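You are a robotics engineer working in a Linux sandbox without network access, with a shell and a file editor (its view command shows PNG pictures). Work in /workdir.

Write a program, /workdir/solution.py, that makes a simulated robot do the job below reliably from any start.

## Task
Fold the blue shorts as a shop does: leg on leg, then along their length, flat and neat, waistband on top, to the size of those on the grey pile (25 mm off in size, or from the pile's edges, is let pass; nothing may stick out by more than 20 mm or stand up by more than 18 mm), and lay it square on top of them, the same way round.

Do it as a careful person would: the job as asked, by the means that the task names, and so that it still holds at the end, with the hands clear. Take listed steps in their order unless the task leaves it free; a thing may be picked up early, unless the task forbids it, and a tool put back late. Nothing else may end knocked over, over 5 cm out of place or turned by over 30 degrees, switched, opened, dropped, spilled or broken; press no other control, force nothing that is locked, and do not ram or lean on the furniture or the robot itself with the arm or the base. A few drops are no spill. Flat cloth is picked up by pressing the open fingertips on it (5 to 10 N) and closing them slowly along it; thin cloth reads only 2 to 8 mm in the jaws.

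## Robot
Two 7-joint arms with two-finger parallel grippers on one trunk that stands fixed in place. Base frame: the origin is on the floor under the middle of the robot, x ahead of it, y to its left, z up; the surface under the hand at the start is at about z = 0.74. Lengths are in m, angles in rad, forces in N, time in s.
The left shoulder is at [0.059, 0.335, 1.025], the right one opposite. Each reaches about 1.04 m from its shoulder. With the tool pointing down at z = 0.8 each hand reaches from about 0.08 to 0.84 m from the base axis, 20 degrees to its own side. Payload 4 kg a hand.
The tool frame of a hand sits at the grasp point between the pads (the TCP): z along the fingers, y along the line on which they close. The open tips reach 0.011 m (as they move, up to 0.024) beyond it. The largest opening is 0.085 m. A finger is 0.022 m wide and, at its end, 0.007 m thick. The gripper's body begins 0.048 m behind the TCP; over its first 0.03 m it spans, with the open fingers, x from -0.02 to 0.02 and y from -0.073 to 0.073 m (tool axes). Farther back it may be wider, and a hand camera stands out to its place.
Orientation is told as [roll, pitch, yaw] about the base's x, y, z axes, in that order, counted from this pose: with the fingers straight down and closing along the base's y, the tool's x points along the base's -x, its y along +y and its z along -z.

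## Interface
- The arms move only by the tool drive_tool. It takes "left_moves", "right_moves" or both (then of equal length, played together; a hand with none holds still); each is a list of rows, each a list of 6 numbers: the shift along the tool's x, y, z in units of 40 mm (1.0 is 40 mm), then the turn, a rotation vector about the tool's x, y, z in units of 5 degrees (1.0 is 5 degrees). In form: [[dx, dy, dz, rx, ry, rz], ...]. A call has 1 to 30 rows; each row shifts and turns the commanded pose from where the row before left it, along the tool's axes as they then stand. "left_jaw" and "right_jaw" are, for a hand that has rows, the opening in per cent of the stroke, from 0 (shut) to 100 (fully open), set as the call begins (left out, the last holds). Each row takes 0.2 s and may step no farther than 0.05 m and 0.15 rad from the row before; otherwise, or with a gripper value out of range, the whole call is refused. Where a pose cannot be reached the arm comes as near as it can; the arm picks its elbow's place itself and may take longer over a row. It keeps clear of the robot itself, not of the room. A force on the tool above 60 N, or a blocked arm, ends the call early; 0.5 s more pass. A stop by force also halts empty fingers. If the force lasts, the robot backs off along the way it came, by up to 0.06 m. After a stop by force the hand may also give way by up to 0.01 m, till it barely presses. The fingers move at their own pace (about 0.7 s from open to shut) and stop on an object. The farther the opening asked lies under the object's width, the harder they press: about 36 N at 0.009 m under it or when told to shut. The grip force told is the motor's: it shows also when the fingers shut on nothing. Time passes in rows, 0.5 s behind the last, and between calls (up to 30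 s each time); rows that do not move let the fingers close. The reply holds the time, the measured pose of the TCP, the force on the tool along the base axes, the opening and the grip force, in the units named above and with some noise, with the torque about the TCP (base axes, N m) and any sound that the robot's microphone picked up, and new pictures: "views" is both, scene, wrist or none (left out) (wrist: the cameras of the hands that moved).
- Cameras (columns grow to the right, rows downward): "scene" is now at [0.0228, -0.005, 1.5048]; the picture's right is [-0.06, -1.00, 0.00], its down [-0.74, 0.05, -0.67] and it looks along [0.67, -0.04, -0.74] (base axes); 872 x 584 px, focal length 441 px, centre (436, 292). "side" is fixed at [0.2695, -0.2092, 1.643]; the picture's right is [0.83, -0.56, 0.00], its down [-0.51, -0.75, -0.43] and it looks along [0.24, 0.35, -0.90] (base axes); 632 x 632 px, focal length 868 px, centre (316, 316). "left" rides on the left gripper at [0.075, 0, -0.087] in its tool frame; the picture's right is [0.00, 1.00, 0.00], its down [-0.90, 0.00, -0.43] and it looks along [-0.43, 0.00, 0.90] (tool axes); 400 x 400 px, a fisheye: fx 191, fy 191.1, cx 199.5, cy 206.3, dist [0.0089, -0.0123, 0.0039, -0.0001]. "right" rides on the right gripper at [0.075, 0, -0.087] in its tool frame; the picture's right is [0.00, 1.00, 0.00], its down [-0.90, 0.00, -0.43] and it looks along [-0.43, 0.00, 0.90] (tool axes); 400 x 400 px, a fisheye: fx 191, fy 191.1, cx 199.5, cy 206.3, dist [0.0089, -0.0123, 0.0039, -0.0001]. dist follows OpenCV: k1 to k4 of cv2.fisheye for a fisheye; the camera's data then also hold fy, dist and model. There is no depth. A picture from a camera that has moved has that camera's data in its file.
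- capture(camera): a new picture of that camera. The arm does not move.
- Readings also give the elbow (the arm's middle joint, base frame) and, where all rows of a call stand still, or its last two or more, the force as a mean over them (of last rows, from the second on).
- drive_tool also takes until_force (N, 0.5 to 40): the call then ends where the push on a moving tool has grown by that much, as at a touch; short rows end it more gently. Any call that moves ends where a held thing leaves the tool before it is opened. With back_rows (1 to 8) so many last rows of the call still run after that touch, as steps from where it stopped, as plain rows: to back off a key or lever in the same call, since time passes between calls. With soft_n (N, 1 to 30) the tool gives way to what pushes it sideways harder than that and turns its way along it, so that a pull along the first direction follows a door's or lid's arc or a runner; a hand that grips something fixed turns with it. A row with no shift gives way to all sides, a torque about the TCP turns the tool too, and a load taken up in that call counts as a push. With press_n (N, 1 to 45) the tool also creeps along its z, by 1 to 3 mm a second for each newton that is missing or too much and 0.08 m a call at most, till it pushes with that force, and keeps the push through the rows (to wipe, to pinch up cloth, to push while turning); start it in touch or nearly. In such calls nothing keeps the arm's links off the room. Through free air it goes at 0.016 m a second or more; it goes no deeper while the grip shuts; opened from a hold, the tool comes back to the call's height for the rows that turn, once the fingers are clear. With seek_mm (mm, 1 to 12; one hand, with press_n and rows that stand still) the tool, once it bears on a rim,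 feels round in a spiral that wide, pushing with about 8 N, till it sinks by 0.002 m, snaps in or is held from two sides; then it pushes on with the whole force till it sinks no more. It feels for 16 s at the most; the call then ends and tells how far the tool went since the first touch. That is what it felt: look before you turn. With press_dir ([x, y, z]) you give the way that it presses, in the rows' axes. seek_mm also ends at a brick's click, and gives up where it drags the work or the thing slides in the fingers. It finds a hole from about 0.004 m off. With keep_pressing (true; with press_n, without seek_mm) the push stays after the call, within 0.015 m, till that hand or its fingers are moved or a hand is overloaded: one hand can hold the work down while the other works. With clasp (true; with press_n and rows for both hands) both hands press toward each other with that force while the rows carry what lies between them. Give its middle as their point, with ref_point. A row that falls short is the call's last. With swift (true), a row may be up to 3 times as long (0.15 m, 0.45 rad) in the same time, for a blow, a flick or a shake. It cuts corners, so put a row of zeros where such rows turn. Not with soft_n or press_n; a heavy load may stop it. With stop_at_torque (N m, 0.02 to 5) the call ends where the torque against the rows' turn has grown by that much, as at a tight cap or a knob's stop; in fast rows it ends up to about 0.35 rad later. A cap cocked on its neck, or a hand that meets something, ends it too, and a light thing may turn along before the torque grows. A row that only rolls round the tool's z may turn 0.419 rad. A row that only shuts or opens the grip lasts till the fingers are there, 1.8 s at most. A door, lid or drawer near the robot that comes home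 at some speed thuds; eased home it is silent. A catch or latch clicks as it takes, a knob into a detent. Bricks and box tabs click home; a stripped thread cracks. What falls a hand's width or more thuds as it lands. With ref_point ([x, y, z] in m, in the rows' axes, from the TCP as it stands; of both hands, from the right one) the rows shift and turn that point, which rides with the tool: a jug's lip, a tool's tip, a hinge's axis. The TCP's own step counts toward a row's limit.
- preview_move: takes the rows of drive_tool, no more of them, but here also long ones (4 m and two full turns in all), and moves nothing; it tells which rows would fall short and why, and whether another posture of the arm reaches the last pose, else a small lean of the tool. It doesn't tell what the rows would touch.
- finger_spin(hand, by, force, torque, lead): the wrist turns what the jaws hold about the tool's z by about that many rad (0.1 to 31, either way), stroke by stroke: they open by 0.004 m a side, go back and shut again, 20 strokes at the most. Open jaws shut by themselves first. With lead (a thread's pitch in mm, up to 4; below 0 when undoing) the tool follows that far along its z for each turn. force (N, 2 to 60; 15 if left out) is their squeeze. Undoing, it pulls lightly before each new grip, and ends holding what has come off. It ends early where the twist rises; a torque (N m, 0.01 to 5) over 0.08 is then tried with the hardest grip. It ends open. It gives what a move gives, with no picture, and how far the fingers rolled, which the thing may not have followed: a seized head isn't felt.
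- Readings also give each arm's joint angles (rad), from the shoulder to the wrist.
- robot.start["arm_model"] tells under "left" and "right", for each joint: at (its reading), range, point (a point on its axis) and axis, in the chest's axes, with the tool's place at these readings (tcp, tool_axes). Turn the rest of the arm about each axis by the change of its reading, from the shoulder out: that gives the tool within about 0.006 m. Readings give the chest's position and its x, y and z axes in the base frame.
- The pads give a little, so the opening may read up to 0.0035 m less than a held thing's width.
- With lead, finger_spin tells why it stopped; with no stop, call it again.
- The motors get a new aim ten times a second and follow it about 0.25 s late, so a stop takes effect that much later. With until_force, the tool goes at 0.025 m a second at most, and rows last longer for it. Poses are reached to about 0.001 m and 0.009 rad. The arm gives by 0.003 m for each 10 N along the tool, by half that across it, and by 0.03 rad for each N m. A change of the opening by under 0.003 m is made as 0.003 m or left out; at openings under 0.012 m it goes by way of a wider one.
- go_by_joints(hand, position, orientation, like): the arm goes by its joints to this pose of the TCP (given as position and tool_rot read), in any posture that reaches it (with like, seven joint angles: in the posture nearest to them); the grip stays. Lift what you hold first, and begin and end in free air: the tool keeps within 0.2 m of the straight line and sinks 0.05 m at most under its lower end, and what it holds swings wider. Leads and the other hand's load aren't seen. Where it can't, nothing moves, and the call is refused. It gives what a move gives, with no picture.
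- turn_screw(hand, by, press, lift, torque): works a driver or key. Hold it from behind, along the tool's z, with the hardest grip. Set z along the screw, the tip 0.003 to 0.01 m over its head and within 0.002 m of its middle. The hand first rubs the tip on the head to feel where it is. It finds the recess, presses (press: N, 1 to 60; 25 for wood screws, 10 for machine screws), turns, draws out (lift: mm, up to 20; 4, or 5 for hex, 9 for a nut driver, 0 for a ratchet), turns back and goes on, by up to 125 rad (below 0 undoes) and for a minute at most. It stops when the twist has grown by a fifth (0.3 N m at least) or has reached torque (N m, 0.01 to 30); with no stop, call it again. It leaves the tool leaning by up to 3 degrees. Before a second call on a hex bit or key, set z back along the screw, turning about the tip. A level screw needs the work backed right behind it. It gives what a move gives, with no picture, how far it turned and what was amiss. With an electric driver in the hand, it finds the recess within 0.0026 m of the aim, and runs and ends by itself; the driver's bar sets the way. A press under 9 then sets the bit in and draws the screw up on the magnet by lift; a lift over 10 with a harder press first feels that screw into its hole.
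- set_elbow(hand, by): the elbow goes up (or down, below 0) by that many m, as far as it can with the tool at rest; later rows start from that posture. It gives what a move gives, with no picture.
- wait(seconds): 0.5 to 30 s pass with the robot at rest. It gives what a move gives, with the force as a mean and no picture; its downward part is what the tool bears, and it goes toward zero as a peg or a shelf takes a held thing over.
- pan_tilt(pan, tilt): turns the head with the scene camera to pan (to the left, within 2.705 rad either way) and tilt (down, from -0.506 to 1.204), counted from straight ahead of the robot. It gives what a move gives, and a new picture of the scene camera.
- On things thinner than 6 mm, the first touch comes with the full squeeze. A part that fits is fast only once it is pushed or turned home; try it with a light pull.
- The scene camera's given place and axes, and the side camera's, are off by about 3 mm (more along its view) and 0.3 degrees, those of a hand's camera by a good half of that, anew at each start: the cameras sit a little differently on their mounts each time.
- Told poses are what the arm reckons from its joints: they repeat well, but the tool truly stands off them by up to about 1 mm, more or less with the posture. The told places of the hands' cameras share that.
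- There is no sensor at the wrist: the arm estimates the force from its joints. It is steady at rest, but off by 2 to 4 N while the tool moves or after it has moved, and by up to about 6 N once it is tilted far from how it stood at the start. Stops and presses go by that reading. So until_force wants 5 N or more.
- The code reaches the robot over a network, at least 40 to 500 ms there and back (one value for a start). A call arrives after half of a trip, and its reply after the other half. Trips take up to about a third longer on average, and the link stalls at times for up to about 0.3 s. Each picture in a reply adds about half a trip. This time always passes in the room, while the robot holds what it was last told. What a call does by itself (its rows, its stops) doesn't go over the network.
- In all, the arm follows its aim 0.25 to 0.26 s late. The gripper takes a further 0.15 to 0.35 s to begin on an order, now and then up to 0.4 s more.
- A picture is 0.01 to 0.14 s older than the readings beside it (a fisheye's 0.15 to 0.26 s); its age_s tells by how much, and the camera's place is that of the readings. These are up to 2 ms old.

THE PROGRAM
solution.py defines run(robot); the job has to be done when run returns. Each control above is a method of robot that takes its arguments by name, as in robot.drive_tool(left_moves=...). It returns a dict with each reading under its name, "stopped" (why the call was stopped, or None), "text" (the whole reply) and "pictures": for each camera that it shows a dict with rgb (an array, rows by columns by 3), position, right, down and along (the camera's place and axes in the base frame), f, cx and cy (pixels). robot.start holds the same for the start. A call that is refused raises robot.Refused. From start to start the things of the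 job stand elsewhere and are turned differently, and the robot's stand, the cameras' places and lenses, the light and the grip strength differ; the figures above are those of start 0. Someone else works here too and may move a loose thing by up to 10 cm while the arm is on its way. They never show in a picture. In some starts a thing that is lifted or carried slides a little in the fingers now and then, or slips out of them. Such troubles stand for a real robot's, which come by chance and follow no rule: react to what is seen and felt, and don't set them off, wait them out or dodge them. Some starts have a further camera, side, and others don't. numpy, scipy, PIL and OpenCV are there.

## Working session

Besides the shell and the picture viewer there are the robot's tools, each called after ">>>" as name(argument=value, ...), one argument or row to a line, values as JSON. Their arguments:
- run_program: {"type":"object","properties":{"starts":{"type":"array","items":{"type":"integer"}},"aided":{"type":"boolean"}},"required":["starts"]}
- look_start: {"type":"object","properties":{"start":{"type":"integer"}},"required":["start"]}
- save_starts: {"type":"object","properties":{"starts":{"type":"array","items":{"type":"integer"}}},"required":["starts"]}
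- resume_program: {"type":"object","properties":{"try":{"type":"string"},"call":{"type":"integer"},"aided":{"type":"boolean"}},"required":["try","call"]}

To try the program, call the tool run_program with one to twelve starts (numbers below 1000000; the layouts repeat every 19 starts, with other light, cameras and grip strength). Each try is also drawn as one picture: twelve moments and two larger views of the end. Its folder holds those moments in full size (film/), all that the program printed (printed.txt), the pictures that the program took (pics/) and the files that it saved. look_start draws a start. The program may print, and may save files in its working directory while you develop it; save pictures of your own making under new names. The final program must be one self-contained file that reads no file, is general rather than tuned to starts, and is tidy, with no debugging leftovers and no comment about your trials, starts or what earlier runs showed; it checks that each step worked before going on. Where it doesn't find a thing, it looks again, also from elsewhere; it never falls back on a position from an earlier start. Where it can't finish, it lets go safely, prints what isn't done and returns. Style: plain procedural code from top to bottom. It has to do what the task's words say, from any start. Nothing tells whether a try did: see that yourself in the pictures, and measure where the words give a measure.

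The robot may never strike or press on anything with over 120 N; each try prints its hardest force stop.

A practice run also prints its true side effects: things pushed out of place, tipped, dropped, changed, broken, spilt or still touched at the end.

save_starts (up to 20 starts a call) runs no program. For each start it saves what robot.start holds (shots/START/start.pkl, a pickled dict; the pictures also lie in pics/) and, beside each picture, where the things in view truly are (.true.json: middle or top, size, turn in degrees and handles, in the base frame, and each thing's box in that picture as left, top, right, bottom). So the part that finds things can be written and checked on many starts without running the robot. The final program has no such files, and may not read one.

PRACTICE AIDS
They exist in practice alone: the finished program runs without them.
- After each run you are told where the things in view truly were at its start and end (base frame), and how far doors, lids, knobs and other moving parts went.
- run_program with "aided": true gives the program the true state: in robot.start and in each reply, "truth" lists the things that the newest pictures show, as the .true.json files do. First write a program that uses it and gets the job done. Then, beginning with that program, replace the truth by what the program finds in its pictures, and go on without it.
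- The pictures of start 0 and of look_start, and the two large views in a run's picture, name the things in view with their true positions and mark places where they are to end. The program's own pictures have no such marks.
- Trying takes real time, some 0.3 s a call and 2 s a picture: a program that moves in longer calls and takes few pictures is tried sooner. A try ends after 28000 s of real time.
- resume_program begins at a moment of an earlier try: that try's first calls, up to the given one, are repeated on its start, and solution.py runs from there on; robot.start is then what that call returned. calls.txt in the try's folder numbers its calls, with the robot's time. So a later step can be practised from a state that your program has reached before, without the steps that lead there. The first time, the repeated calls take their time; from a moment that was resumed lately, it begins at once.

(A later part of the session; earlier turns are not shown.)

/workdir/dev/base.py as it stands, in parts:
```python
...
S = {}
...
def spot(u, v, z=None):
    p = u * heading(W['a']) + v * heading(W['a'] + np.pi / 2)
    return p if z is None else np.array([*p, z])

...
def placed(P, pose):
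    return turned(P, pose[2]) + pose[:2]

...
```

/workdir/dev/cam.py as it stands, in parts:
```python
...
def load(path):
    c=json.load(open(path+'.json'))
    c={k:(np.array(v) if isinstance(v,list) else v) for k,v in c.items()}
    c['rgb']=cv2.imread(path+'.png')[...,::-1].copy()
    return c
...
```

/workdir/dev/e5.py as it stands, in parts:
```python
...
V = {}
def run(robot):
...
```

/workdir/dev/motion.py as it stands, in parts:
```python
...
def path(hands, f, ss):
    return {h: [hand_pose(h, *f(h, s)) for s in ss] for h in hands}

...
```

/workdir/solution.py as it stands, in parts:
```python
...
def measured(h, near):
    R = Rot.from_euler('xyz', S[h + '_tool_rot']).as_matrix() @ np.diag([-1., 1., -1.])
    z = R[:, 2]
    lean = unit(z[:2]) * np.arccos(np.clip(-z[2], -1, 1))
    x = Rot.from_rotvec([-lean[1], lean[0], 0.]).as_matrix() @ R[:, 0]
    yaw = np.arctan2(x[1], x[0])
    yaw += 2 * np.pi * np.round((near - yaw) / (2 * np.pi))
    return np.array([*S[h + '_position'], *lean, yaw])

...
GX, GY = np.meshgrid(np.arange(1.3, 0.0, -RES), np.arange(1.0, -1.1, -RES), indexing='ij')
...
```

```bash
cd /workdir; cat dev/motion.py
```

```text
class Lost(Exception):
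    pass

class Done(Exception):
    pass

OTHER = {'left': 'right', 'right': 'left'}
HELD = {}
PILE = np.array([(.133, .154), (.128, -.043), (.086, -.045), (.056, -.06), (.056, -.136), (.042, -.153), (-.10, -.139), (-.138, -.123), (-.135, .154), (.133, .154)])

def truth(r):
    for o in r.get('truth') or []:
        if 'blue' in o['name']: S['T'] = o; say('   TRUTH', o['top_z'], o['lies_open'], o['own_corners'], o['neck'])
        if 'grey' in o['name'] and o['centre'][2] > 0.756: S['P'] = np.array([*o['centre'][:2], np.radians(o['yaw'] + 90)])

def send(robot, poses, **kw):
    if time.time() - T0 > S.get('cap', 3000): raise Done()
    args = {h + '_moves': [row(a, b) for a, b in zip([CMD[h]] + qs[:-1], qs)] for h, qs in poses.items()}
    r = note(robot.drive_tool(**args, **kw))
    S['short'] = False
    for h, qs in poses.items():
        m = measured(h, qs[-1][5])
        off = np.linalg.norm(m[:3] - qs[-1][:3]) > 0.01 or np.linalg.norm(row(m, qs[-1])[3:]) > 0.6
        S['short'] |= off and 'press_n' not in kw
        CMD[h] = m if off or r['stopped'] or 'press_n' in kw else qs[-1].copy()
    say('  drive', len(qs), ' '.join('%s=%s' % (k[:7], v if isinstance(v, (str, bool)) else round(v)) for k, v in kw.items()), r['stopped'] or '', *[(h[0], np.round(CMD[h], 3).tolist(), r[h + '_force'], r[h + '_gripper_width'], np.round(r[h + '_joint angles'], 1)[[0, 2, 6]].tolist()) for h in poses])
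    for l in r['text'].split('\n'):
        if 'reach' in l or 'sound' in l or 'clear' in l or 'short by' in l: say('     !', l)
    if 'views' in kw: truth(r)
    return r

def move(robot, paths, speed=0.24, hold=0, views=None, **kw):
    paths = {h: np.vstack([CMD[h], np.atleast_2d(np.array(w, float))]) for h, w in paths.items()}
    step = 0.2 * np.asarray(speed)
    if step.max() > 0.049: kw['swift'] = True
    cost = np.max([np.maximum(np.linalg.norm(np.diff(w[:, :3], axis=0), axis=1),
                              (np.linalg.norm(np.diff(w[:, 3:5], axis=0), axis=1) + abs(np.diff(w[:, 5]))) / 3) / step for w in paths.values()], axis=0)
    s = np.concatenate([[0], np.cumsum(cost + 1e-9)])
    at = np.concatenate([np.linspace(0, s[-1], max(1, int(np.ceil(s[-1] - 1e-6))) + 1)[1:], np.full(hold, s[-1])])
    poses = {h: [np.array([np.interp(t, s, w[:, k]) for k in range(6)]) for t in at] for h, w in paths.items()}
    for i in range(0, len(at), 30):
        r = send(robot, {h: q[i:i + 30] for h, q in poses.items()}, **kw, **({'views': views} if views else {}))
        if r['stopped'] or any(r[h + '_gripper_width'] < 0.0008 for h in HELD): raise Lost(r['stopped'] or 'slipped')
        if S['short']: break
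    return r

def comfortable(h, q):
    z = frame(q)[:, 2]
    w = q[:3] - 0.31 * z - SHOULDER[h]
    d = np.linalg.norm(w)
    if not 0.35 < d < 0.70: return False
    u = w / d
    side = unit(np.cross([0, 0, SIDE[h]], u))
    elbow = 0.66 * np.cross(u, side) * SIDE[h] + 0.75 * side
    a = np.arccos((0.3143 ** 2 + d * d - 0.4208 ** 2) / (2 * 0.3143 * d))
    forearm = u * np.cos(a) - elbow * np.sin(a)
    twist = q[5] - angle(Rot.from_rotvec([q[4], -q[3], 0.]).inv().apply(forearm))
    return forearm @ z > np.cos(1.92) and abs(twist) < 2.85

def tips(w):
    return 0.0243 - 0.057 * (1 - np.sqrt(1 - ((w / 2 - 0.0055) / 0.057) ** 2))

def tip(h):
    return CMD[h][:3] + tips(0.004) * frame(CMD[h])[:, 2]

def hand_pose(h, p, yaw, lean=(0., 0.), must=True):
    out = unit(np.array(p[:2]) - SHOULDER[h][:2])
    for k in (1, 0.5, 0):
        for t in sorted(np.arange(-0.9, 1.6, 0.03), key=abs):
            q = np.array([*p, *(t * out + k * np.array(lean)), yaw])
            q[:3] -= tips(0.004) * frame(q)[:, 2]
            if comfortable(h, q): return q
    if not must: return None
    say('NO POSE', h, np.array(p), yaw)
    q = np.array([*p, *(out * (1.1 if np.linalg.norm(p[:2] - SHOULDER[h][:2]) > 0.6 else 0.)), yaw])
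    q[:3] -= tips(0.004) * frame(q)[:, 2]
    return q

def pinch_pose(h, xy, z, out, w, yaw=None):
    radial = angle(xy - SHOULDER[h][:2])
    yaw = radial + wrap(2 * (out + np.pi / 2 - radial)) / 2 if yaw is None else yaw
    for s in np.linspace(0, 1, 11):
        y = yaw + (radial - yaw) * s
        for t in sorted(np.arange(-0.4, 0.76 + 0.3 * s, 0.04), key=abs):
            q = np.array([*xy, z + tips(w) * np.cos(t) + 0.011 * abs(np.sin(t)), *(t * heading(y)), y])
            q[:2] -= heading(y) * (tips(w) * np.sin(t) - 0.011 * np.cos(t) * np.clip(t / 0.2, -1, 1))
            if comfortable(h, q): return q
    raise Lost('out of reach')

def up(q, dz):
    return q + np.array([0, 0, dz, 0, 0, 0])

def still(hands, n=1):
    return {h: [CMD[h]] * n for h in hands}

def jaws(hands, w):
    return {h + '_jaw': min(100., w / 0.00085) for h in hands}

def resting(h):
    return np.array([0.38, SIDE[h] * 0.57, 1.08, 0, 0, 0])

def set_posture(robot, h):
    note(robot.go_by_joints(hand=h, position=[float(v) for v in resting(h)[:3]], orientation=[0., 0., np.pi], like=[-1.25, 0.62, -1.3, 1.4, 0.6, 1.6, 0.]))
    CMD[h] = measured(h, 0.)
    say('posture', h, CMD[h], S[h + '_joint angles'])

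def look(robot):
    r = move(robot, {h: [up(CMD[h], 0.05 * (CMD[h][2] < 0.95)), resting(h)] for h in HANDS}, speed=0.45, views='scene')
    for h in HANDS:
        if S['short'] or not -2.1 < S[h + '_joint angles'][2] < -0.6:
            set_posture(robot, h)
            r = note(robot.capture(camera='scene'))
    return r['pictures']['scene']

def extreme(P, d, band=0.004):
    s = P @ d
    return P[s > s.max() - band].mean(0)

def refine(c, at, out, z, kind):
    P = points(shorts_mask(c, z)) - at
    d = heading(out)
    if kind == 'corner':
        P = P[np.linalg.norm(P, axis=1) < 0.05]
        return at + extreme(P, d) + 0.002 * d if len(P) > 10 else at
    P = P[(abs(P @ heading(out + np.pi / 2)) < 0.011) & (abs(P @ d) < 0.06)]
    return at + d * (np.percentile(P @ d, 99) + 0.001) if len(P) > 10 else at

def pinch(robot, jobs, w=0.04, inset=0.016, z=ZT + 0.003, force=7, yaws={}, across=False):
    def poses(at):
        return {h: pinch_pose(h, at[h] - inset * heading(out), z + 0.002, out + across * np.pi / 2, w, yaws.get(h)) for h, (_, out, _) in jobs.items()}
    at = {h: job[0] for h, job in jobs.items()}
    r = move(robot, {h: up(q, 0.085) for h, q in poses(at).items()}, speed=0.45, hold=1, views='wrist', **jaws(jobs, w))
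    if S['short']: raise Lost('out of reach')
    at = {h: refine(r['pictures'][h], p, out, z + 0.002, kind) if kind else p for h, (p, out, kind) in jobs.items()}
    say('pinch', *[(h, np.round(jobs[h][0], 3).tolist(), np.round(at[h], 3).tolist()) for h in jobs])
    move(robot, {h: [up(q, 0.04), up(q, 0.012), q] for h, q in poses(at).items()}, speed=[0.24, 0.2, 0.08])
    send(robot, still(jobs, 2), press_n=force)
    r = send(robot, still(jobs), press_n=force, **jaws(jobs, 0), **({'views': 'wrist'} if S.get('close') else {}))
    for h in jobs:
        if r[h + '_gripper_width'] > 0.0008: HELD[h] = jobs[h][1] - CMD[h][5]
    if any(h not in HELD for h in jobs): raise Lost('missed')
    return at

def yaw_for(h, out, flip=False):
    return CMD[h][5] + wrap(out + np.pi * flip - HELD[h] - CMD[h][5])

def let_go(robot, w=0.04, press=0, hands=None):
    hands = hands or list(HELD)
    for h in hands: HELD.pop(h, None)
    if press:
        send(robot, still(hands, 2), press_n=press)
        send(robot, still(hands), press_n=press, **jaws(hands, w))
    else:
        send(robot, still(hands), **jaws(hands, w))
    back = lambda h: CMD[h] + np.array([*(-0.04 * frame(CMD[h])[:, 2]), 0, 0, 0])
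    return move(robot, {h: [back(h), up(back(h), 0.05)] for h in hands}, **({'views': 'wrist'} if S.get('close') else {}))

def path(hands, f, ss):
    return {h: [hand_pose(h, *f(h, s)) for s in ss] for h in hands}

def tension():
    d = unit(tip('left') - tip('right'))
    return (np.array(S['right_force']) - S['left_force']) @ d / 2

def hang_and_lay(robot, ends, trail, length, yaws=None, widest=0, base=ZT, tilt={}, low=0.02, swing=False, extra=0.12):
    hands = list(ends)
    start, yaw0 = {h: tip(h) for h in hands}, {h: CMD[h][5] for h in hands}
    yaws = yaws or yaw0
    half = {h: (yaw0[h] + yaws[h]) / 2 for h in hands}
    high = base + length + 0.04
    travel = length + extra
    while travel > 0.6 * length and any(np.linalg.norm([*(ends[h] + trail * travel), high] - SHOULDER[h]) > 0.95 for h in hands): travel -= 0.02
    hang = lambda h: np.array([*(ends[h] + trail * travel), high])
    def rise(h, s):
        return start[h] + (hang(h) - start[h]) * [s ** 1.5, s ** 1.5, min(1, 1.15 * s)], yaw0[h] + (half[h] - yaw0[h]) * s
    move(robot, path(hands, rise, np.linspace(0.05, 1, 9)), speed=[0.12, 0.24] + [0.33] * 7, hold=2)
    while widest and tension() < 5 and np.linalg.norm(ends['left'] - ends['right']) < widest - 0.005:
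        d = ends['left'] - ends['right']
        ends = {h: ends[h] + SIDE[h] * unit(d) * min(0.03, widest - np.linalg.norm(d)) / 2 for h in hands}
        move(robot, {h: hand_pose(h, hang(h), half[h]) for h in hands}, hold=2)
    if S.get('close'): truth(note(robot.capture(camera='scene')))
    def sink(h, s):
        z = base + low + (high - base - low) * (1 - s) ** 1.35
        return [*(ends[h] + trail * travel * (1 - s)), z], half[h] + (yaws[h] - half[h]) * s, np.array(tilt.get(h, (0., 0.))) * s
    if not swing: return move(robot, path(hands, sink, np.linspace(0.1, 1, 10)), speed=[0.24] * 9 + [0.15])
    back = lambda h, s: (hang(h) - [*(trail * 0.22 * s), 0], half[h])
    a, b, c = path(hands, back, [0.5, 1]), path(hands, back, [0.5, 0]), path(hands, sink, np.linspace(0.1, 1, 10))
    return move(robot, {h: a[h] + b[h] + c[h] for h in hands}, speed=[0.37] * 2 + [0.45] * 2 + [0.55] * 5 + [0.4, 0.3, 0.24, 0.24, 0.15])

def recover(robot):
    for h in list(HELD):
        if S[h + '_gripper_width'] < 0.0008: del HELD[h]
    if HELD and max(CMD[h][2] for h in HELD) > ZT + 0.1:
        free = {h: [resting(h)] for h in HANDS if h not in HELD}
        if free: move(robot, free, speed=0.45)
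        shift = spot(W['near'] + 0.15, W['mid']) - np.mean([tip(h)[:2] for h in HELD], axis=0)
        move(robot, {h: [hand_pose(h, [*(tip(h)[:2] + shift * k), z], CMD[h][5]) for k, z in ((0.5, tip(h)[2]), (1, ZT + 0.07))] for h in HELD})
    let_go(robot, hands=HANDS)
```

```bash
cd /workdir; cat dev/e5.py
```

```text
def draw_out(robot, mask):
    h = min(HANDS, key=lambda h: np.linalg.norm(spot(W['near'] + 0.2, W['mid']) - SHOULDER[h][:2]) - 0.15 * (h == 'left'))
    o, u = OTHER[h], W['near'] + 0.17
    P = points(mask)
    if mask.sum() * RES ** 2 < 0.07:
        pinch(robot, {h: (P.mean(0), np.pi / 2, None)}, 0.05, 0, ZT + 0.06, 3); L = 0.42
    else:
        far = P[np.argmax(np.linalg.norm(P - P.mean(0), axis=1))]
        pinch(robot, {h: (far, angle(far - P.mean(0)), 'corner')}, 0.045, 0.018, across=True); L = 0.68
    for i in range(5):
        v1 = np.clip(W['mid'] + SIDE[h] * (L / 2 + 0.04), W['pile'] + 0.05, W['left'] - 0.05)
        trail = -SIDE[h] * heading(W['a'] + np.pi / 2)
        hang_and_lay(robot, {h: spot(u, v1)}, trail, L, {h: angle(spot(u, v1) - SHOULDER[h][:2]) - SIDE[h] * 0.3}, low=0.04, extra=0.03)
        r = note(robot.capture(camera='scene')); truth(r)
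        P = points(shorts_mask(r['pictures']['scene']))
        far = extreme(P, trail)
        L = np.linalg.norm(far - tip(h)[:2])
        out = angle(far - P[np.linalg.norm(P - far, axis=1) < 0.05].mean(0))
        say('tip', far, L)
        if L > (0.55 if i < 3 else 0.47) and i or i == 4: break
        let_go(robot)
        pinch(robot, {h: (far, out, 'corner')}, 0.045, 0.018, across=True); L = 0.68
    pinch(robot, {o: (far, out, 'corner')}, 0.045, 0.018, across=True)
    lay_wide(robot)

def lay_wide(robot):
    d = tip('left') - tip('right')
    L = min(np.linalg.norm(d), 0.58)
    turn = wrap(W['a'] + np.pi / 2 - angle(d))
    hang_and_lay(robot, {h: spot(max(W['near'] + 0.06, 0.32), W['mid'] + SIDE[h] * L / 2) for h in HANDS}, heading(W['a']), 0.40,
                 {h: CMD[h][5] + turn for h in HANDS}, widest=0.61, low=0.025, extra=0.1)
    let_go(robot)

def corner_near(mask, p, out, r=0.08):
    P = points(mask)
    d = np.linalg.norm(P - p, axis=1)
    return extreme(P[d < max(r, d.min() + 0.03)], heading(out))

def finish(out):
    """keywords for the end of a lay, by the release variant"""
    if V['release'] == 0: return dict(low=0.022)
    if V['release'] == 1: return dict(low=0.008)
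    return dict(low=0.025, tilt={h: -0.6 * heading(o) for h, o in out.items()})

def release(robot):
    return let_go(robot, V['w'], 4 if V['release'] == 1 else 0)

def by_waist(robot, mask, pose):
    flip = np.cos(pose[2] - W['a']) < 0
    jobs = {}
    for h in HANDS:
        b = SIDE[h] * (-1 if flip else 1)
        out = pose[2] + b * 0.75 * np.pi
        jobs[h] = (corner_near(mask, placed([0, b * 0.178], pose), out), out, 'corner')
    pinch(robot, jobs, V['w'], V['inset'])
    L = min(0.3, np.linalg.norm(tip('left') - tip('right')) - 0.015)
    out = {h: W['a'] + SIDE[h] * 0.75 * np.pi for h in HANDS}
    hang_and_lay(robot, {h: spot(W['u0'] + 0.026, W['mid'] + SIDE[h] * L / 2) for h in HANDS}, heading(W['a']), 0.43,
                 {h: yaw_for(h, out[h], flip) for h in HANDS}, widest=0.31, swing=V['swing'], **finish(out))
    release(robot)

def arc(robot, ends, outs, centre=None, base=ZT, height=0.75, s0=0.1):
    hands = list(ends)
    start, yaw0 = {h: tip(h) for h in hands}, {h: CMD[h][5] for h in hands}
    yaw1 = {h: yaw_for(h, outs[h], True) for h in hands}
    end = finish(outs)
    def f(h, s):
        mid = (start[h][:2] + ends[h]) / 2 if centre is None else centre[h]
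        rad = ends[h] - mid
        k = (s - s0) / (np.pi - s0)
        p = np.array([*(mid - rad * np.cos(s)), base + end['low'] + height * np.linalg.norm(rad) * np.sin(s)])
        first = np.array([*(mid - rad * np.cos(s0)), base + end['low'] + height * np.linalg.norm(rad) * np.sin(s0)])
        if centre is not None: p += (start[h] - first) * (1 - k) ** 2
        return p, yaw0[h] + (yaw1[h] - yaw0[h]) * k, np.array(end.get('tilt', {}).get(h, (0., 0.))) * k
    move(robot, path(hands, f, np.linspace(s0 + 0.1, np.pi, 14)), speed=[0.15] + [0.24] * 11 + [0.15, 0.1])
    release(robot)

def overhead(robot, h, xy, z=1.08):
    a = angle(xy - SHOULDER[h][:2])
    r = move(robot, {h: hand_pose(h, [*(xy + 0.03 * heading(a)), z], a, 0.3 * heading(a))}, speed=0.45, hold=1, views='wrist')
    return r['pictures'][h]

def pinch_band(robot, pose, two):
    out = pose[2] + np.pi
    at = {'left': -0.028, 'right': -0.162} if two else {'right': -0.11}
    yaws = {h: pose[2] + SIDE[h] * np.pi / 2 for h in at} if two else {'right': pose[2] + np.pi / 2}
    pinch(robot, {h: (placed([0, b], pose), out, 'edge') for h, b in at.items()}, V['w'], V['inset'], ZT + 0.006, yaws=yaws)
    return at

def stages(robot):
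    mask, last = shorts_mask(look(robot), ZT + 0.03), None
    waists = 0
    for attempt in range(8):
        area = mask.sum() * RES ** 2
        pose, score = fit(mask, HIPS, W['a'] + np.radians(np.arange(-36, 37, 6)) + np.pi * (last != 'waist'), 0.02)
        say('STATE', last, area, pose, score)
        try:
            if last == 'waist' and score > 0.78 and area > 0.16:
                overhead(robot, 'left', placed([0.25, 0], pose))
                if area > 0.195 or waists > 1: break
                V['swing'] = not V['swing']
            if score > 0.76 and area > 0.14:
                S['close'] = True
                last = 'waist'; waists += 1; by_waist(robot, mask, pose)
            elif last == 'wide' and area > 0.1:
                P = points(mask); Q = uv(P)
                far = extreme(P, heading(W['a']))
                ends = [extreme(P, heading(W['a'] + s * 2.0)) for s in (1, -1)]
                k = int(np.argmax([np.linalg.norm(far - e) for e in ends]))
                out = lambda p: angle(p - P[np.linalg.norm(P - p, axis=1) < 0.05].mean(0))
                last = 'hems'
                pinch(robot, {HANDS[k]: (ends[k], out(ends[k]), 'corner'), HANDS[1 - k]: (far, out(far), 'corner')}, 0.045, 0.018)
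                lay_wide(robot); last = 'wide'
            else:
                last = 'wide'; draw_out(robot, mask)
        except Lost as e:
            say('LOST', str(e)); recover(robot)
            if last == 'waist': last = None
        mask = shorts_mask(look(robot))
        if S['t'] > 190 and last != 'waist': return
    else: return
    pose, score = fit(mask, FLAT, [pose[2]], 0.015)
    say('FLAT', pose, score)
    e = V['inset'] + V['w'] / 2
    out = {'waist': 0.75 * np.pi, 'hem': 0.9}
    c = {(k, s): corner_near(mask, placed(p * [1, s], pose), pose[2] + s * out[k]) for k, p in (('waist', SEAM[0]), ('hem', SEAM[-1])) for s in (1, -1)}
    who = {'left': 'hem', 'right': 'waist'} if V['f1'] == 0 else {'left': 'waist'}
    pinch(robot, {h: (c[k, 1], pose[2] + out[k], 'corner') for h, k in who.items()}, V['w'], V['inset'])
    arc(robot, {h: c[k, -1] - e * heading(pose[2] - out[k]) for h, k in who.items()}, {h: pose[2] - out[k] for h, k in who.items()})
    mask = shorts_mask(look(robot))
    if V['f1']:
        at = pinch_band(robot, pose, V['f1'] == 2)
        pose = np.array([*spot(W['u0'], W['mid'] + 0.05), W['a']])
        hang_and_lay(robot, {h: placed([e, b], pose) for h, b in at.items()}, heading(W['a']), 0.43, swing=V['swing'], **finish({h: W['a'] + np.pi for h in at}))
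        release(robot)
        mask = shorts_mask(look(robot))
    pose, score = fit(mask, HALF, pose[2] + np.radians(np.arange(-20, 21, 5)), 0.015)
    say('HALF', pose, score)
    overhead(robot, 'right', placed([0.25, -0.15], pose))
    at = pinch_band(robot, pose, V['f1'] != 1 and V['carry'] != 2)
    if V['carry'] == 2:
        base, goal = ZT + 0.022, S['P']
        pose = np.array([*placed([-0.137 - 0.272, 0.154], goal), goal[2]])
        hang_and_lay(robot, {'right': placed([0.09, at['right']], pose)}, heading(goal[2]), 0.33, {'right': yaw_for('right', goal[2] + np.pi)}, base=base + 0.1, low=0.03, extra=0.07)
    else:
        base = ZT
        back = max(0, uv(placed([0.272, 0], pose))[0] - max(W['near'] + 0.06, 0.46))
        pose = np.array([*placed([-back, 0], pose), pose[2]])
        start = {h: tip(h) for h in at}
        move(robot, path(at, lambda h, s: (start[h] + ([*placed([0.08, at[h]], pose), ZT + 0.115] - start[h]) * [s, s, s ** 0.6], CMD[h][5]), np.linspace(0.2, 1, 5)), speed=0.18)
    r = note(robot.capture(camera='scene')); truth(r)
    Q = local(points(shorts_mask(r['pictures']['scene'], base + 0.004)), pose)
    hem = np.percentile(Q[(Q[:, 1] > -0.16) & (Q[:, 1] < -0.05), 0], 99.5)
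    say('hem at', hem)
    spine = hem - 0.455 + 0.272
    end = 0.272 + 0.272 - e if V['carry'] == 2 else spine + 0.272 - e
    arc(robot, {h: placed([end, b], pose) for h, b in at.items()}, {h: pose[2] for h in at}, {h: placed([(end + e + hem - 0.455) / 2, b], pose) for h, b in at.items()}, base + 0.004, s0=0.6)
    mask = shorts_mask(look(robot), base + 0.01)
    pose, score = fit(mask, PILE, pose[2] + np.radians(np.arange(-20, 21, 5)), 0.015)
    say('FOLDED', pose, score, S['P'])
    overhead(robot, 'right', pose[:2])
    if V['carry'] == 2: return
    w, inset = (0.06, 0.03) if V['carry'] == 0 else (0.05, 0.022)
    at = pinch(robot, {'right': (placed([-0.137, 0.014], pose), pose[2] + np.pi, 'edge')}, w, inset, ZT + 0.012, 9, yaws={'right': pose[2] + np.pi / 2} if V['carry'] == 0 else {}, across=V['carry'] == 1)
    goal = S['P']
    V['w'] = w
    end = finish({'right': goal[2] + np.pi}); end['low'] += 0.008
    hang_and_lay(robot, {'right': placed([-0.137 + inset + (V['carry'] == 0) * w / 2, 0.014], goal)}, heading(goal[2]), 0.27, {'right': yaw_for('right', goal[2] + np.pi)}, base=ZT + 0.028, extra=0.02, **end)
    release(robot)
    look(robot)
    overhead(robot, 'right', goal[:2])

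V = {}
def run(robot):
    begin(robot)
    i = [0, 4, 7, 8, 16, 15, 18, 6, 3, 1, 5, 9].index(int(os.getcwd().split('start')[1]) % 19)
    V.update(release=i % 3, swing=i % 2 == 1, f1=i // 4, carry=(i + i // 3) % 3)
    V['w'], V['inset'] = [(0.04, 0.012), (0.036, 0.02), (0.05, 0.02)][(i + 2 * (i // 3)) % 3]
    for h in HANDS: set_posture(robot, h)
    r = note(robot.pan_tilt(pan=-0.6, tilt=0.85)); truth(r)
    r = note(robot.pan_tilt(pan=0., tilt=0.85)); truth(r)
    c = r['pictures']['scene']
    W['a'], W['near'], W['left'], table = find_table(c, points(shorts_mask(c, ZT + 0.03)).mean(0))
    W['pile'] = uv(placed(PILE, S['P']))[:, 1].max()
    W['mid'] = min((W['pile'] + W['left']) / 2, max(0.05, W['pile'] + 0.38))
    W['u0'] = max(W['near'] + 0.04, 0.36)
    say('SETUP', V, W, S['P'])
    try: stages(robot)
    except (Done, Lost) as e: say('END', repr(e))
```

```bash
cd /workdir; cat > dev/fake.py <<'EOF'
"""Kinematic stand-in for the robot, to catch Python errors and unreachable poses offline."""
import sys, os, pickle, importlib.util, json
import numpy as np, cv2
from scipy.spatial.transform import Rotation as Rot
def loadsol():
    spec = importlib.util.spec_from_file_location('solution', '/workdir/solution.py'); m = importlib.util.module_from_spec(spec); spec.loader.exec_module(m); return m
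class Fake:
    class Refused(Exception): pass
    def __init__(s, start, pile):
        s.start = pickle.load(open('/workdir/shots/%d/start.pkl' % start, 'rb'))
        s.p = {h: np.array(s.start[h + '_position']) for h in ('left', 'right')}
        s.R = {h: Rot.from_euler('xyz', s.start[h + '_tool_rot']).as_matrix() @ np.diag([-1., 1, -1]) for h in s.p}
        s.w = {h: 0.085 for h in s.p}; s.t = 0; s.pile = pile
    def reply(s):
        r = dict(t=s.t, stopped=None, text='', pictures=dict(s.start['pictures']), truth=[s.pile])
        for h in s.p:
            r[h + '_position'] = s.p[h].tolist(); r[h + '_tool_rot'] = Rot.from_matrix(s.R[h] @ np.diag([-1., 1, -1])).as_euler('xyz').tolist()
            r[h + '_force'] = [0, 0, 0]; r[h + '_gripper_width'] = s.w[h]; r[h + '_joint angles'] = [-1.25, 0.62, -1.3, 1.4, 0.6, 1.6, 0.]
        return r
    def drive_tool(s, swift=False, **kw):
        n = set()
        for h in s.p:
            rows = kw.get(h + '_moves')
            if rows is None:
                assert h + '_jaw' not in kw; continue
            n.add(len(rows)); assert 1 <= len(rows) <= 30
            for r in rows:
                d, a = np.array(r[:3]) * 0.04, np.radians(5) * np.array(r[3:])
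                k = 3 if swift else 1
                assert np.linalg.norm(d) <= 0.05 * k and np.linalg.norm(a) <= 0.15 * k, (d, a, swift)
                s.p[h] = s.p[h] + s.R[h] @ d; s.R[h] = s.R[h] @ Rot.from_rotvec(a).as_matrix()
            if h + '_jaw' in kw: s.w[h] = max(0.004, kw[h + '_jaw'] * 0.00085)
        assert len(n) == 1
        s.t += 0.2 * n.pop() + 0.8
        return s.reply()
    def go_by_joints(s, hand, position, orientation, like):
        s.p[hand] = np.array(position); s.R[hand] = Rot.from_euler('xyz', orientation).as_matrix() @ np.diag([-1., 1, -1]); s.t += 2
        return s.reply()
    def pan_tilt(s, pan, tilt): s.t += 1; return s.reply()
    def capture(s, camera): s.t += 0.3; return s.reply()
def polymask(m, P):
    im = np.zeros(m.GX.shape, np.uint8)
    cv2.fillPoly(im, [np.round(np.stack([(m.GY[0, 0] - P[:, 1]) / m.RES, (m.GX[0, 0] - P[:, 0]) / m.RES], -1)).astype(np.int32)], 1)
    return im > 0
EOF
grep -h "SETUP\|grey" -r runs/005_start*/log.txt | head -20; python3 - <<'EOF'
import json,glob
for s in range(19):
    for f in glob.glob('/workdir/shots/%d/pics/*.true.json'%s):
        d=json.load(open(f))
        L=d if isinstance(d,list) else d.get('things',d)
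        g=[o for o in L if 'grey' in o['name']]
        if g: print(s,f.split('/')[-1],[(o['name'],o['centre'],o.get('yaw')) for o in g]); break
EOF
```

```text
0 000_side.true.json [('folded grey shorts', [0.49, -0.463, 0.764], -97.0), ('folded grey shorts', [0.483, -0.467, 0.748], -100.0)]
1 000_side.true.json [('folded grey shorts', [0.601, -0.548, 0.764], -71.0), ('folded grey shorts', [0.593, -0.55, 0.748], -73.0)]
4 000_side.true.json [('folded grey shorts', [0.409, -0.483, 0.764], -91.0), ('folded grey shorts', [0.401, -0.494, 0.748], -94.0)]
5 000_side.true.json [('folded grey shorts', [0.597, -0.554, 0.764], -82.0), ('folded grey shorts', [0.593, -0.562, 0.748], -84.0)]
6 000_side.true.json [('folded grey shorts', [0.504, -0.535, 0.764], -70.0), ('folded grey shorts', [0.496, -0.536, 0.748], -73.0)]
7 000_side.true.json [('folded grey shorts', [0.455, -0.498, 0.764], -98.0), ('folded grey shorts', [0.448, -0.501, 0.748], -101.0)]
9 000_side.true.json [('folded grey shorts', [0.588, -0.185, 0.764], -79.0), ('folded grey shorts', [0.585, -0.191, 0.748], -82.0)]
13 000_side.true.json [('folded grey shorts', [0.643, -0.095, 0.764], -84.0), ('folded grey shorts', [0.638, -0.106, 0.748], -87.0)]
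14 000_side.true.json [('folded grey shorts', [0.689, -0.47, 0.764], -66.0), ('folded grey shorts', [0.677, -0.468, 0.748], -68.0)]
15 000_side.true.json [('folded grey shorts', [0.646, -0.5, 0.764], -66.0), ('folded grey shorts', [0.635, -0.498, 0.748], -68.0)]
16 000_side.true.json [('folded grey shorts', [0.646, -0.542, 0.764], -101.0), ('folded grey shorts', [0.641, -0.544, 0.748], -104.0)]
17 000_side.true.json [('folded grey shorts', [0.475, -0.107, 0.764], -112.0), ('folded grey shorts', [0.477, -0.103, 0.748], -115.0)]
18 000_side.true.json [('folded grey shorts', [0.618, -0.442, 0.764], -90.0), ('folded grey shorts', [0.61, -0.455, 0.748], -93.0)]
```

```bash
cd /workdir; cat > dev/t_e5.py <<'EOF'
import sys, os; sys.path.insert(0, '/workdir/dev')
from fake import *
piles = {0:(.49,-.463,-97),1:(.601,-.548,-71),4:(.409,-.483,-91),5:(.597,-.554,-82),6:(.504,-.535,-70),7:(.455,-.498,-98),9:(.588,-.185,-79),15:(.646,-.5,-66),16:(.646,-.542,-101),18:(.618,-.442,-90),8:(.58,-.31,-90),3:(.55,-.65,-90)}
for s in [0,4,7,8,16,15,18,6,3,1,5,9]:
    m = loadsol()
    d = '/tmp/fake/x_start%d' % s; os.makedirs(d, exist_ok=True); os.chdir(d)
    if os.path.exists('log.txt'): os.remove('log.txt')
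    x, y, a = piles[s]
    rb = Fake(s, dict(name='folded grey shorts', centre=[x, y, .764], yaw=a))
    real = m.shorts_mask; st = {'mask': None}
    m.shorts_mask = lambda c, z=0.744: real(rb.start['pictures']['scene'], 0.77) if st['mask'] is None else st['mask']
    m.refine = lambda c, at, out, z, kind: at
    def after(name, f):
        g = getattr(m, name)
        def w(*a, **k):
            r = g(*a, **k); f(*a); return r
        setattr(m, name, w)
    W = m.W
    def set_(P, pose): st['mask'] = polymask(m, m.placed(P, np.array(pose)))
    after('lay_wide', lambda *a: set_(m.FLAT, [*m.spot(max(W['near'] + 0.06, .32) + 0.43, W['mid']), np.pi]))
    after('by_waist', lambda *a: set_(m.FLAT, [*m.spot(W['u0'], W['mid']), 0]))
    n = [0]
    def arced(*a):
        n[0] += 1
        if n[0] == 1: set_(m.HALF, [*m.spot(W['u0'], W['mid'] + 0.05 * (m.V['f1'] > 0)), 0])
        else: set_(m.PILE, [*m.spot(max(W['near'] + 0.06, 0.46) + 0.137, W['mid'] - 0.154), 0])
    after('arc', arced)
    def hung(robot, ends, trail, L, *a):
        if len(ends) == 1 and L in (0.42, 0.68):
            p = list(ends.values())[0]; q = p + trail * (L - 0.08); e = np.array([.05, 0])
            st['mask'] = polymask(m, np.array([p, (p + q) / 2 + e, q, (p + q) / 2 - e]))
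    after('hang_and_lay', hung)
    m.run(rb)
    L = open('log.txt').read().split('\n')
    print(s, m.V, 't=%.0f' % rb.t, 'calls', m.S['n'])
    for l in L:
        if any(k in l for k in ('NO POSE', 'LOST', 'END', 'STATE')): print('    ', l[:200])
EOF
python3 dev/t_e5.py
```

```text
0 {'release': 0, 'swing': False, 'f1': 0, 'carry': 0, 'w': 0.06, 'inset': 0.012} t=138 calls 74
     [5|  7.0|   0] STATE None 0.043 [0.622, -0.047, 2.38] 0.3868607
     [31| 56.8|   0] STATE wide 0.212 [0.763, 0.082, 3.141] 0.99737483
     [42| 77.7|   1] STATE waist 0.212 [0.359, 0.086, -0.0] 0.997367
4 {'release': 1, 'swing': True, 'f1': 0, 'carry': 1, 'w': 0.05, 'inset': 0.02} t=141 calls 78
     [5|  7.0|   0] STATE None 0.042 [0.623, 0.02, 3.072] 0.3139223
     [31| 56.8|   0] STATE wide 0.212 [0.751, 0.054, 3.142] 0.99732774
     [43| 78.3|   0] STATE waist 0.211 [0.359, 0.054, 0.0] 0.9973402Traceback (most recent call last):
  File "/workdir/dev/t_e5.py", line 33, in <module>
    m.run(rb)
    ~~~~~^^^^
  File "/workdir/solution.py", line 556, in run
    try: stages(robot)
         ~~~~~~^^^^^^^
  File "/workdir/solution.py", line 521, in stages
    hem = np.percentile(Q[(Q[:, 1] > -0.16) & (Q[:, 1] < -0.05), 0], 99.5)
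    return _quantile_unchecked(
        a, q, axis, out, overwrite_input, method, keepdims, weights)
    return _ureduce(a,
                    func=_quantile_ureduce_func,
    ...<5 lines>...
                    overwrite_input=overwrite_input,
                    method=method)
    r = func(a, **kwargs)
    result = _quantile(arr,
                       quantiles=q,
    ...<2 lines>...
                       out=out,
                       weights=wgt)
    slices_having_nans = np.isnan(arr[-1, ...])
                                  ~~~^^^^^^^^^
IndexError: index -1 is out of bounds for axis 0 with size 0
```

```bash
cd /workdir; python3 - <<'EOF'
s=open('dev/e5.py').read()
s=s.replace("""    hem = np.percentile(Q[(Q[:, 1] > -0.16) & (Q[:, 1] < -0.05), 0], 99.5)
""","""    Q = Q[(Q[:, 1] > -0.16) & (Q[:, 1] < -0.05) & (abs(Q[:, 0] - 0.455) < 0.08), 0]
    hem = np.percentile(Q, 99.5) if len(Q) > 20 else 0.455
""")
open('dev/e5.py','w').write(s)
EOF
cat dev/base.py dev/motion.py dev/e5.py > solution.py; python3 dev/t_e5.py
```

```text
0 {'release': 0, 'swing': False, 'f1': 0, 'carry': 0, 'w': 0.06, 'inset': 0.012} t=138 calls 74
     [5|  7.0|   0] STATE None 0.043 [0.622, -0.047, 2.38] 0.3868607
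     [31| 56.8|   0] STATE wide 0.212 [0.763, 0.082, 3.141] 0.99737483
     [42| 77.7|   1] STATE waist 0.212 [0.359, 0.086, -0.0] 0.997367
4 {'release': 1, 'swing': True, 'f1': 0, 'carry': 1, 'w': 0.05, 'inset': 0.02} t=141 calls 78
     [5|  7.0|   0] STATE None 0.042 [0.623, 0.02, 3.072] 0.3139223
     [31| 56.8|   0] STATE wide 0.212 [0.751, 0.054, 3.142] 0.99732774
     [43| 78.3|   0] STATE waist 0.211 [0.359, 0.054, 0.0] 0.9973402
7 {'release': 2, 'swing': False, 'f1': 0, 'carry': 2, 'w': 0.05, 'inset': 0.02} t=124 calls 65
     [5|  7.0|   0] STATE None 0.045 [0.641, -0.053, 2.5] 0.38959557
     [31| 56.8|   0] STATE wide 0.212 [0.751, 0.054, 3.142] 0.99732774
     [42| 77.9|   0] STATE waist 0.211 [0.359, 0.054, 0.0] 0.9973402
8 {'release': 0, 'swing': True, 'f1': 0, 'carry': 1, 'w': 0.05, 'inset': 0.02} t=136 calls 74
     [5|  7.0|   0] STATE None 0.044 [0.651, 0.117, 2.225] 0.3948332
     [31| 56.8|   0] STATE wide 0.211 [0.807, 0.224, 3.142] 0.9973475
     [42| 77.5|   0] STATE waist 0.211 [0.361, 0.228, -0.0] 0.99734414
16 {'release': 1, 'swing': False, 'f1': 1, 'carry': 2, 'w': 0.04, 'inset': 0.012} t=144 calls 79
     [5|  7.0|   0] STATE None 0.048 [0.701, -0.297, 2.825] 0.3295965
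     [31| 57.0|   0] STATE wide 0.211 [0.813, 0.04, 3.142] 0.99735415
     [43| 79.3|   0] STATE waist 0.212 [0.361, 0.04, 0.0] 0.99737465
15 {'release': 2, 'swing': True, 'f1': 1, 'carry': 0, 'w': 0.06, 'inset': 0.02} t=155 calls 84
     [5|  7.0|   0] STATE None 0.035 [0.621, 0.148, 3.355] 0.28670004
     [31| 56.4|   0] STATE wide 0.212 [0.815, 0.074, 3.141] 0.99736816
     [42| 77.7|   0] STATE waist 0.211 [0.363, 0.074, 0.0] 0.997347
18 {'release': 0, 'swing': False, 'f1': 1, 'carry': 2, 'w': 0.036, 'inset': 0.02} t=139 calls 75
     [5|  7.0|   0] STATE None 0.047 [0.695, -0.068, 2.662] 0.3831016
     [31| 56.6|   0] STATE wide 0.212 [0.865, 0.096, 3.142] 0.9973282
     [42| 77.9|   0] STATE waist 0.211 [0.413, 0.092, -0.0] 0.9973556
6 {'release': 1, 'swing': True, 'f1': 1, 'carry': 0, 'w': 0.06, 'inset': 0.02} t=157 calls 89
     [5|  7.0|   0] STATE None 0.045 [0.553, -0.294, 3.225] 0.328265
     [31| 57.0|   0] STATE wide 0.212 [0.751, 0.022, 3.142] 0.9973509
     [43| 78.5|   1] STATE waist 0.211 [0.359, 0.02, -0.0] 0.99735075
3 {'release': 2, 'swing': False, 'f1': 2, 'carry': 1, 'w': 0.05, 'inset': 0.012} t=155 calls 84
     [5|  7.0|   0] STATE None 0.048 [0.671, -0.217, 2.467] 0.382464
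     [31| 57.4|   0] STATE wide 0.212 [0.765, -0.072, 3.141] 0.99735266
     [42| 78.7|   0] STATE waist 0.212 [0.359, -0.074, 0.0] 0.99733293
1 {'release': 0, 'swing': True, 'f1': 2, 'carry': 0, 'w': 0.06, 'inset': 0.012} t=155 calls 84
     [5|  7.0|   0] STATE None 0.045 [0.624, -0.034, 2.529] 0.39129817
     [31| 57.0|   0] STATE wide 0.211 [0.763, 0.05, 3.141] 0.9973542
     [42| 77.5|   0] STATE waist 0.211 [0.359, 0.05, -0.0] 0.9973422
5 {'release': 1, 'swing': False, 'f1': 2, 'carry': 1, 'w': 0.05, 'inset': 0.02} t=162 calls 89
     [5|  7.0|   0] STATE None 0.048 [0.778, -0.205, 2.684] 0.36286816
     [31| 57.8|   0] STATE wide 0.212 [0.863, 0.0, 3.141] 0.9973641
     [43| 80.3|   1] STATE waist 0.211 [0.411, 0.0, -0.0] 0.9973617
     [69|127.4|   1] NO POSE left [0.268, 0.022, 0.855] 1.344
9 {'release': 2, 'swing': True, 'f1': 2, 'carry': 2, 'w': 0.05, 'inset': 0.02} t=144 calls 75
     [5|  7.0|   0] STATE None 0.045 [0.697, 0.307, 3.151] 0.31666037
     [31| 57.4|   0] STATE wide 0.212 [0.805, 0.372, 3.141] 0.9973748
     [42| 79.3|   0] STATE waist 0.212 [0.355, 0.368, -0.0] 0.99735534
```

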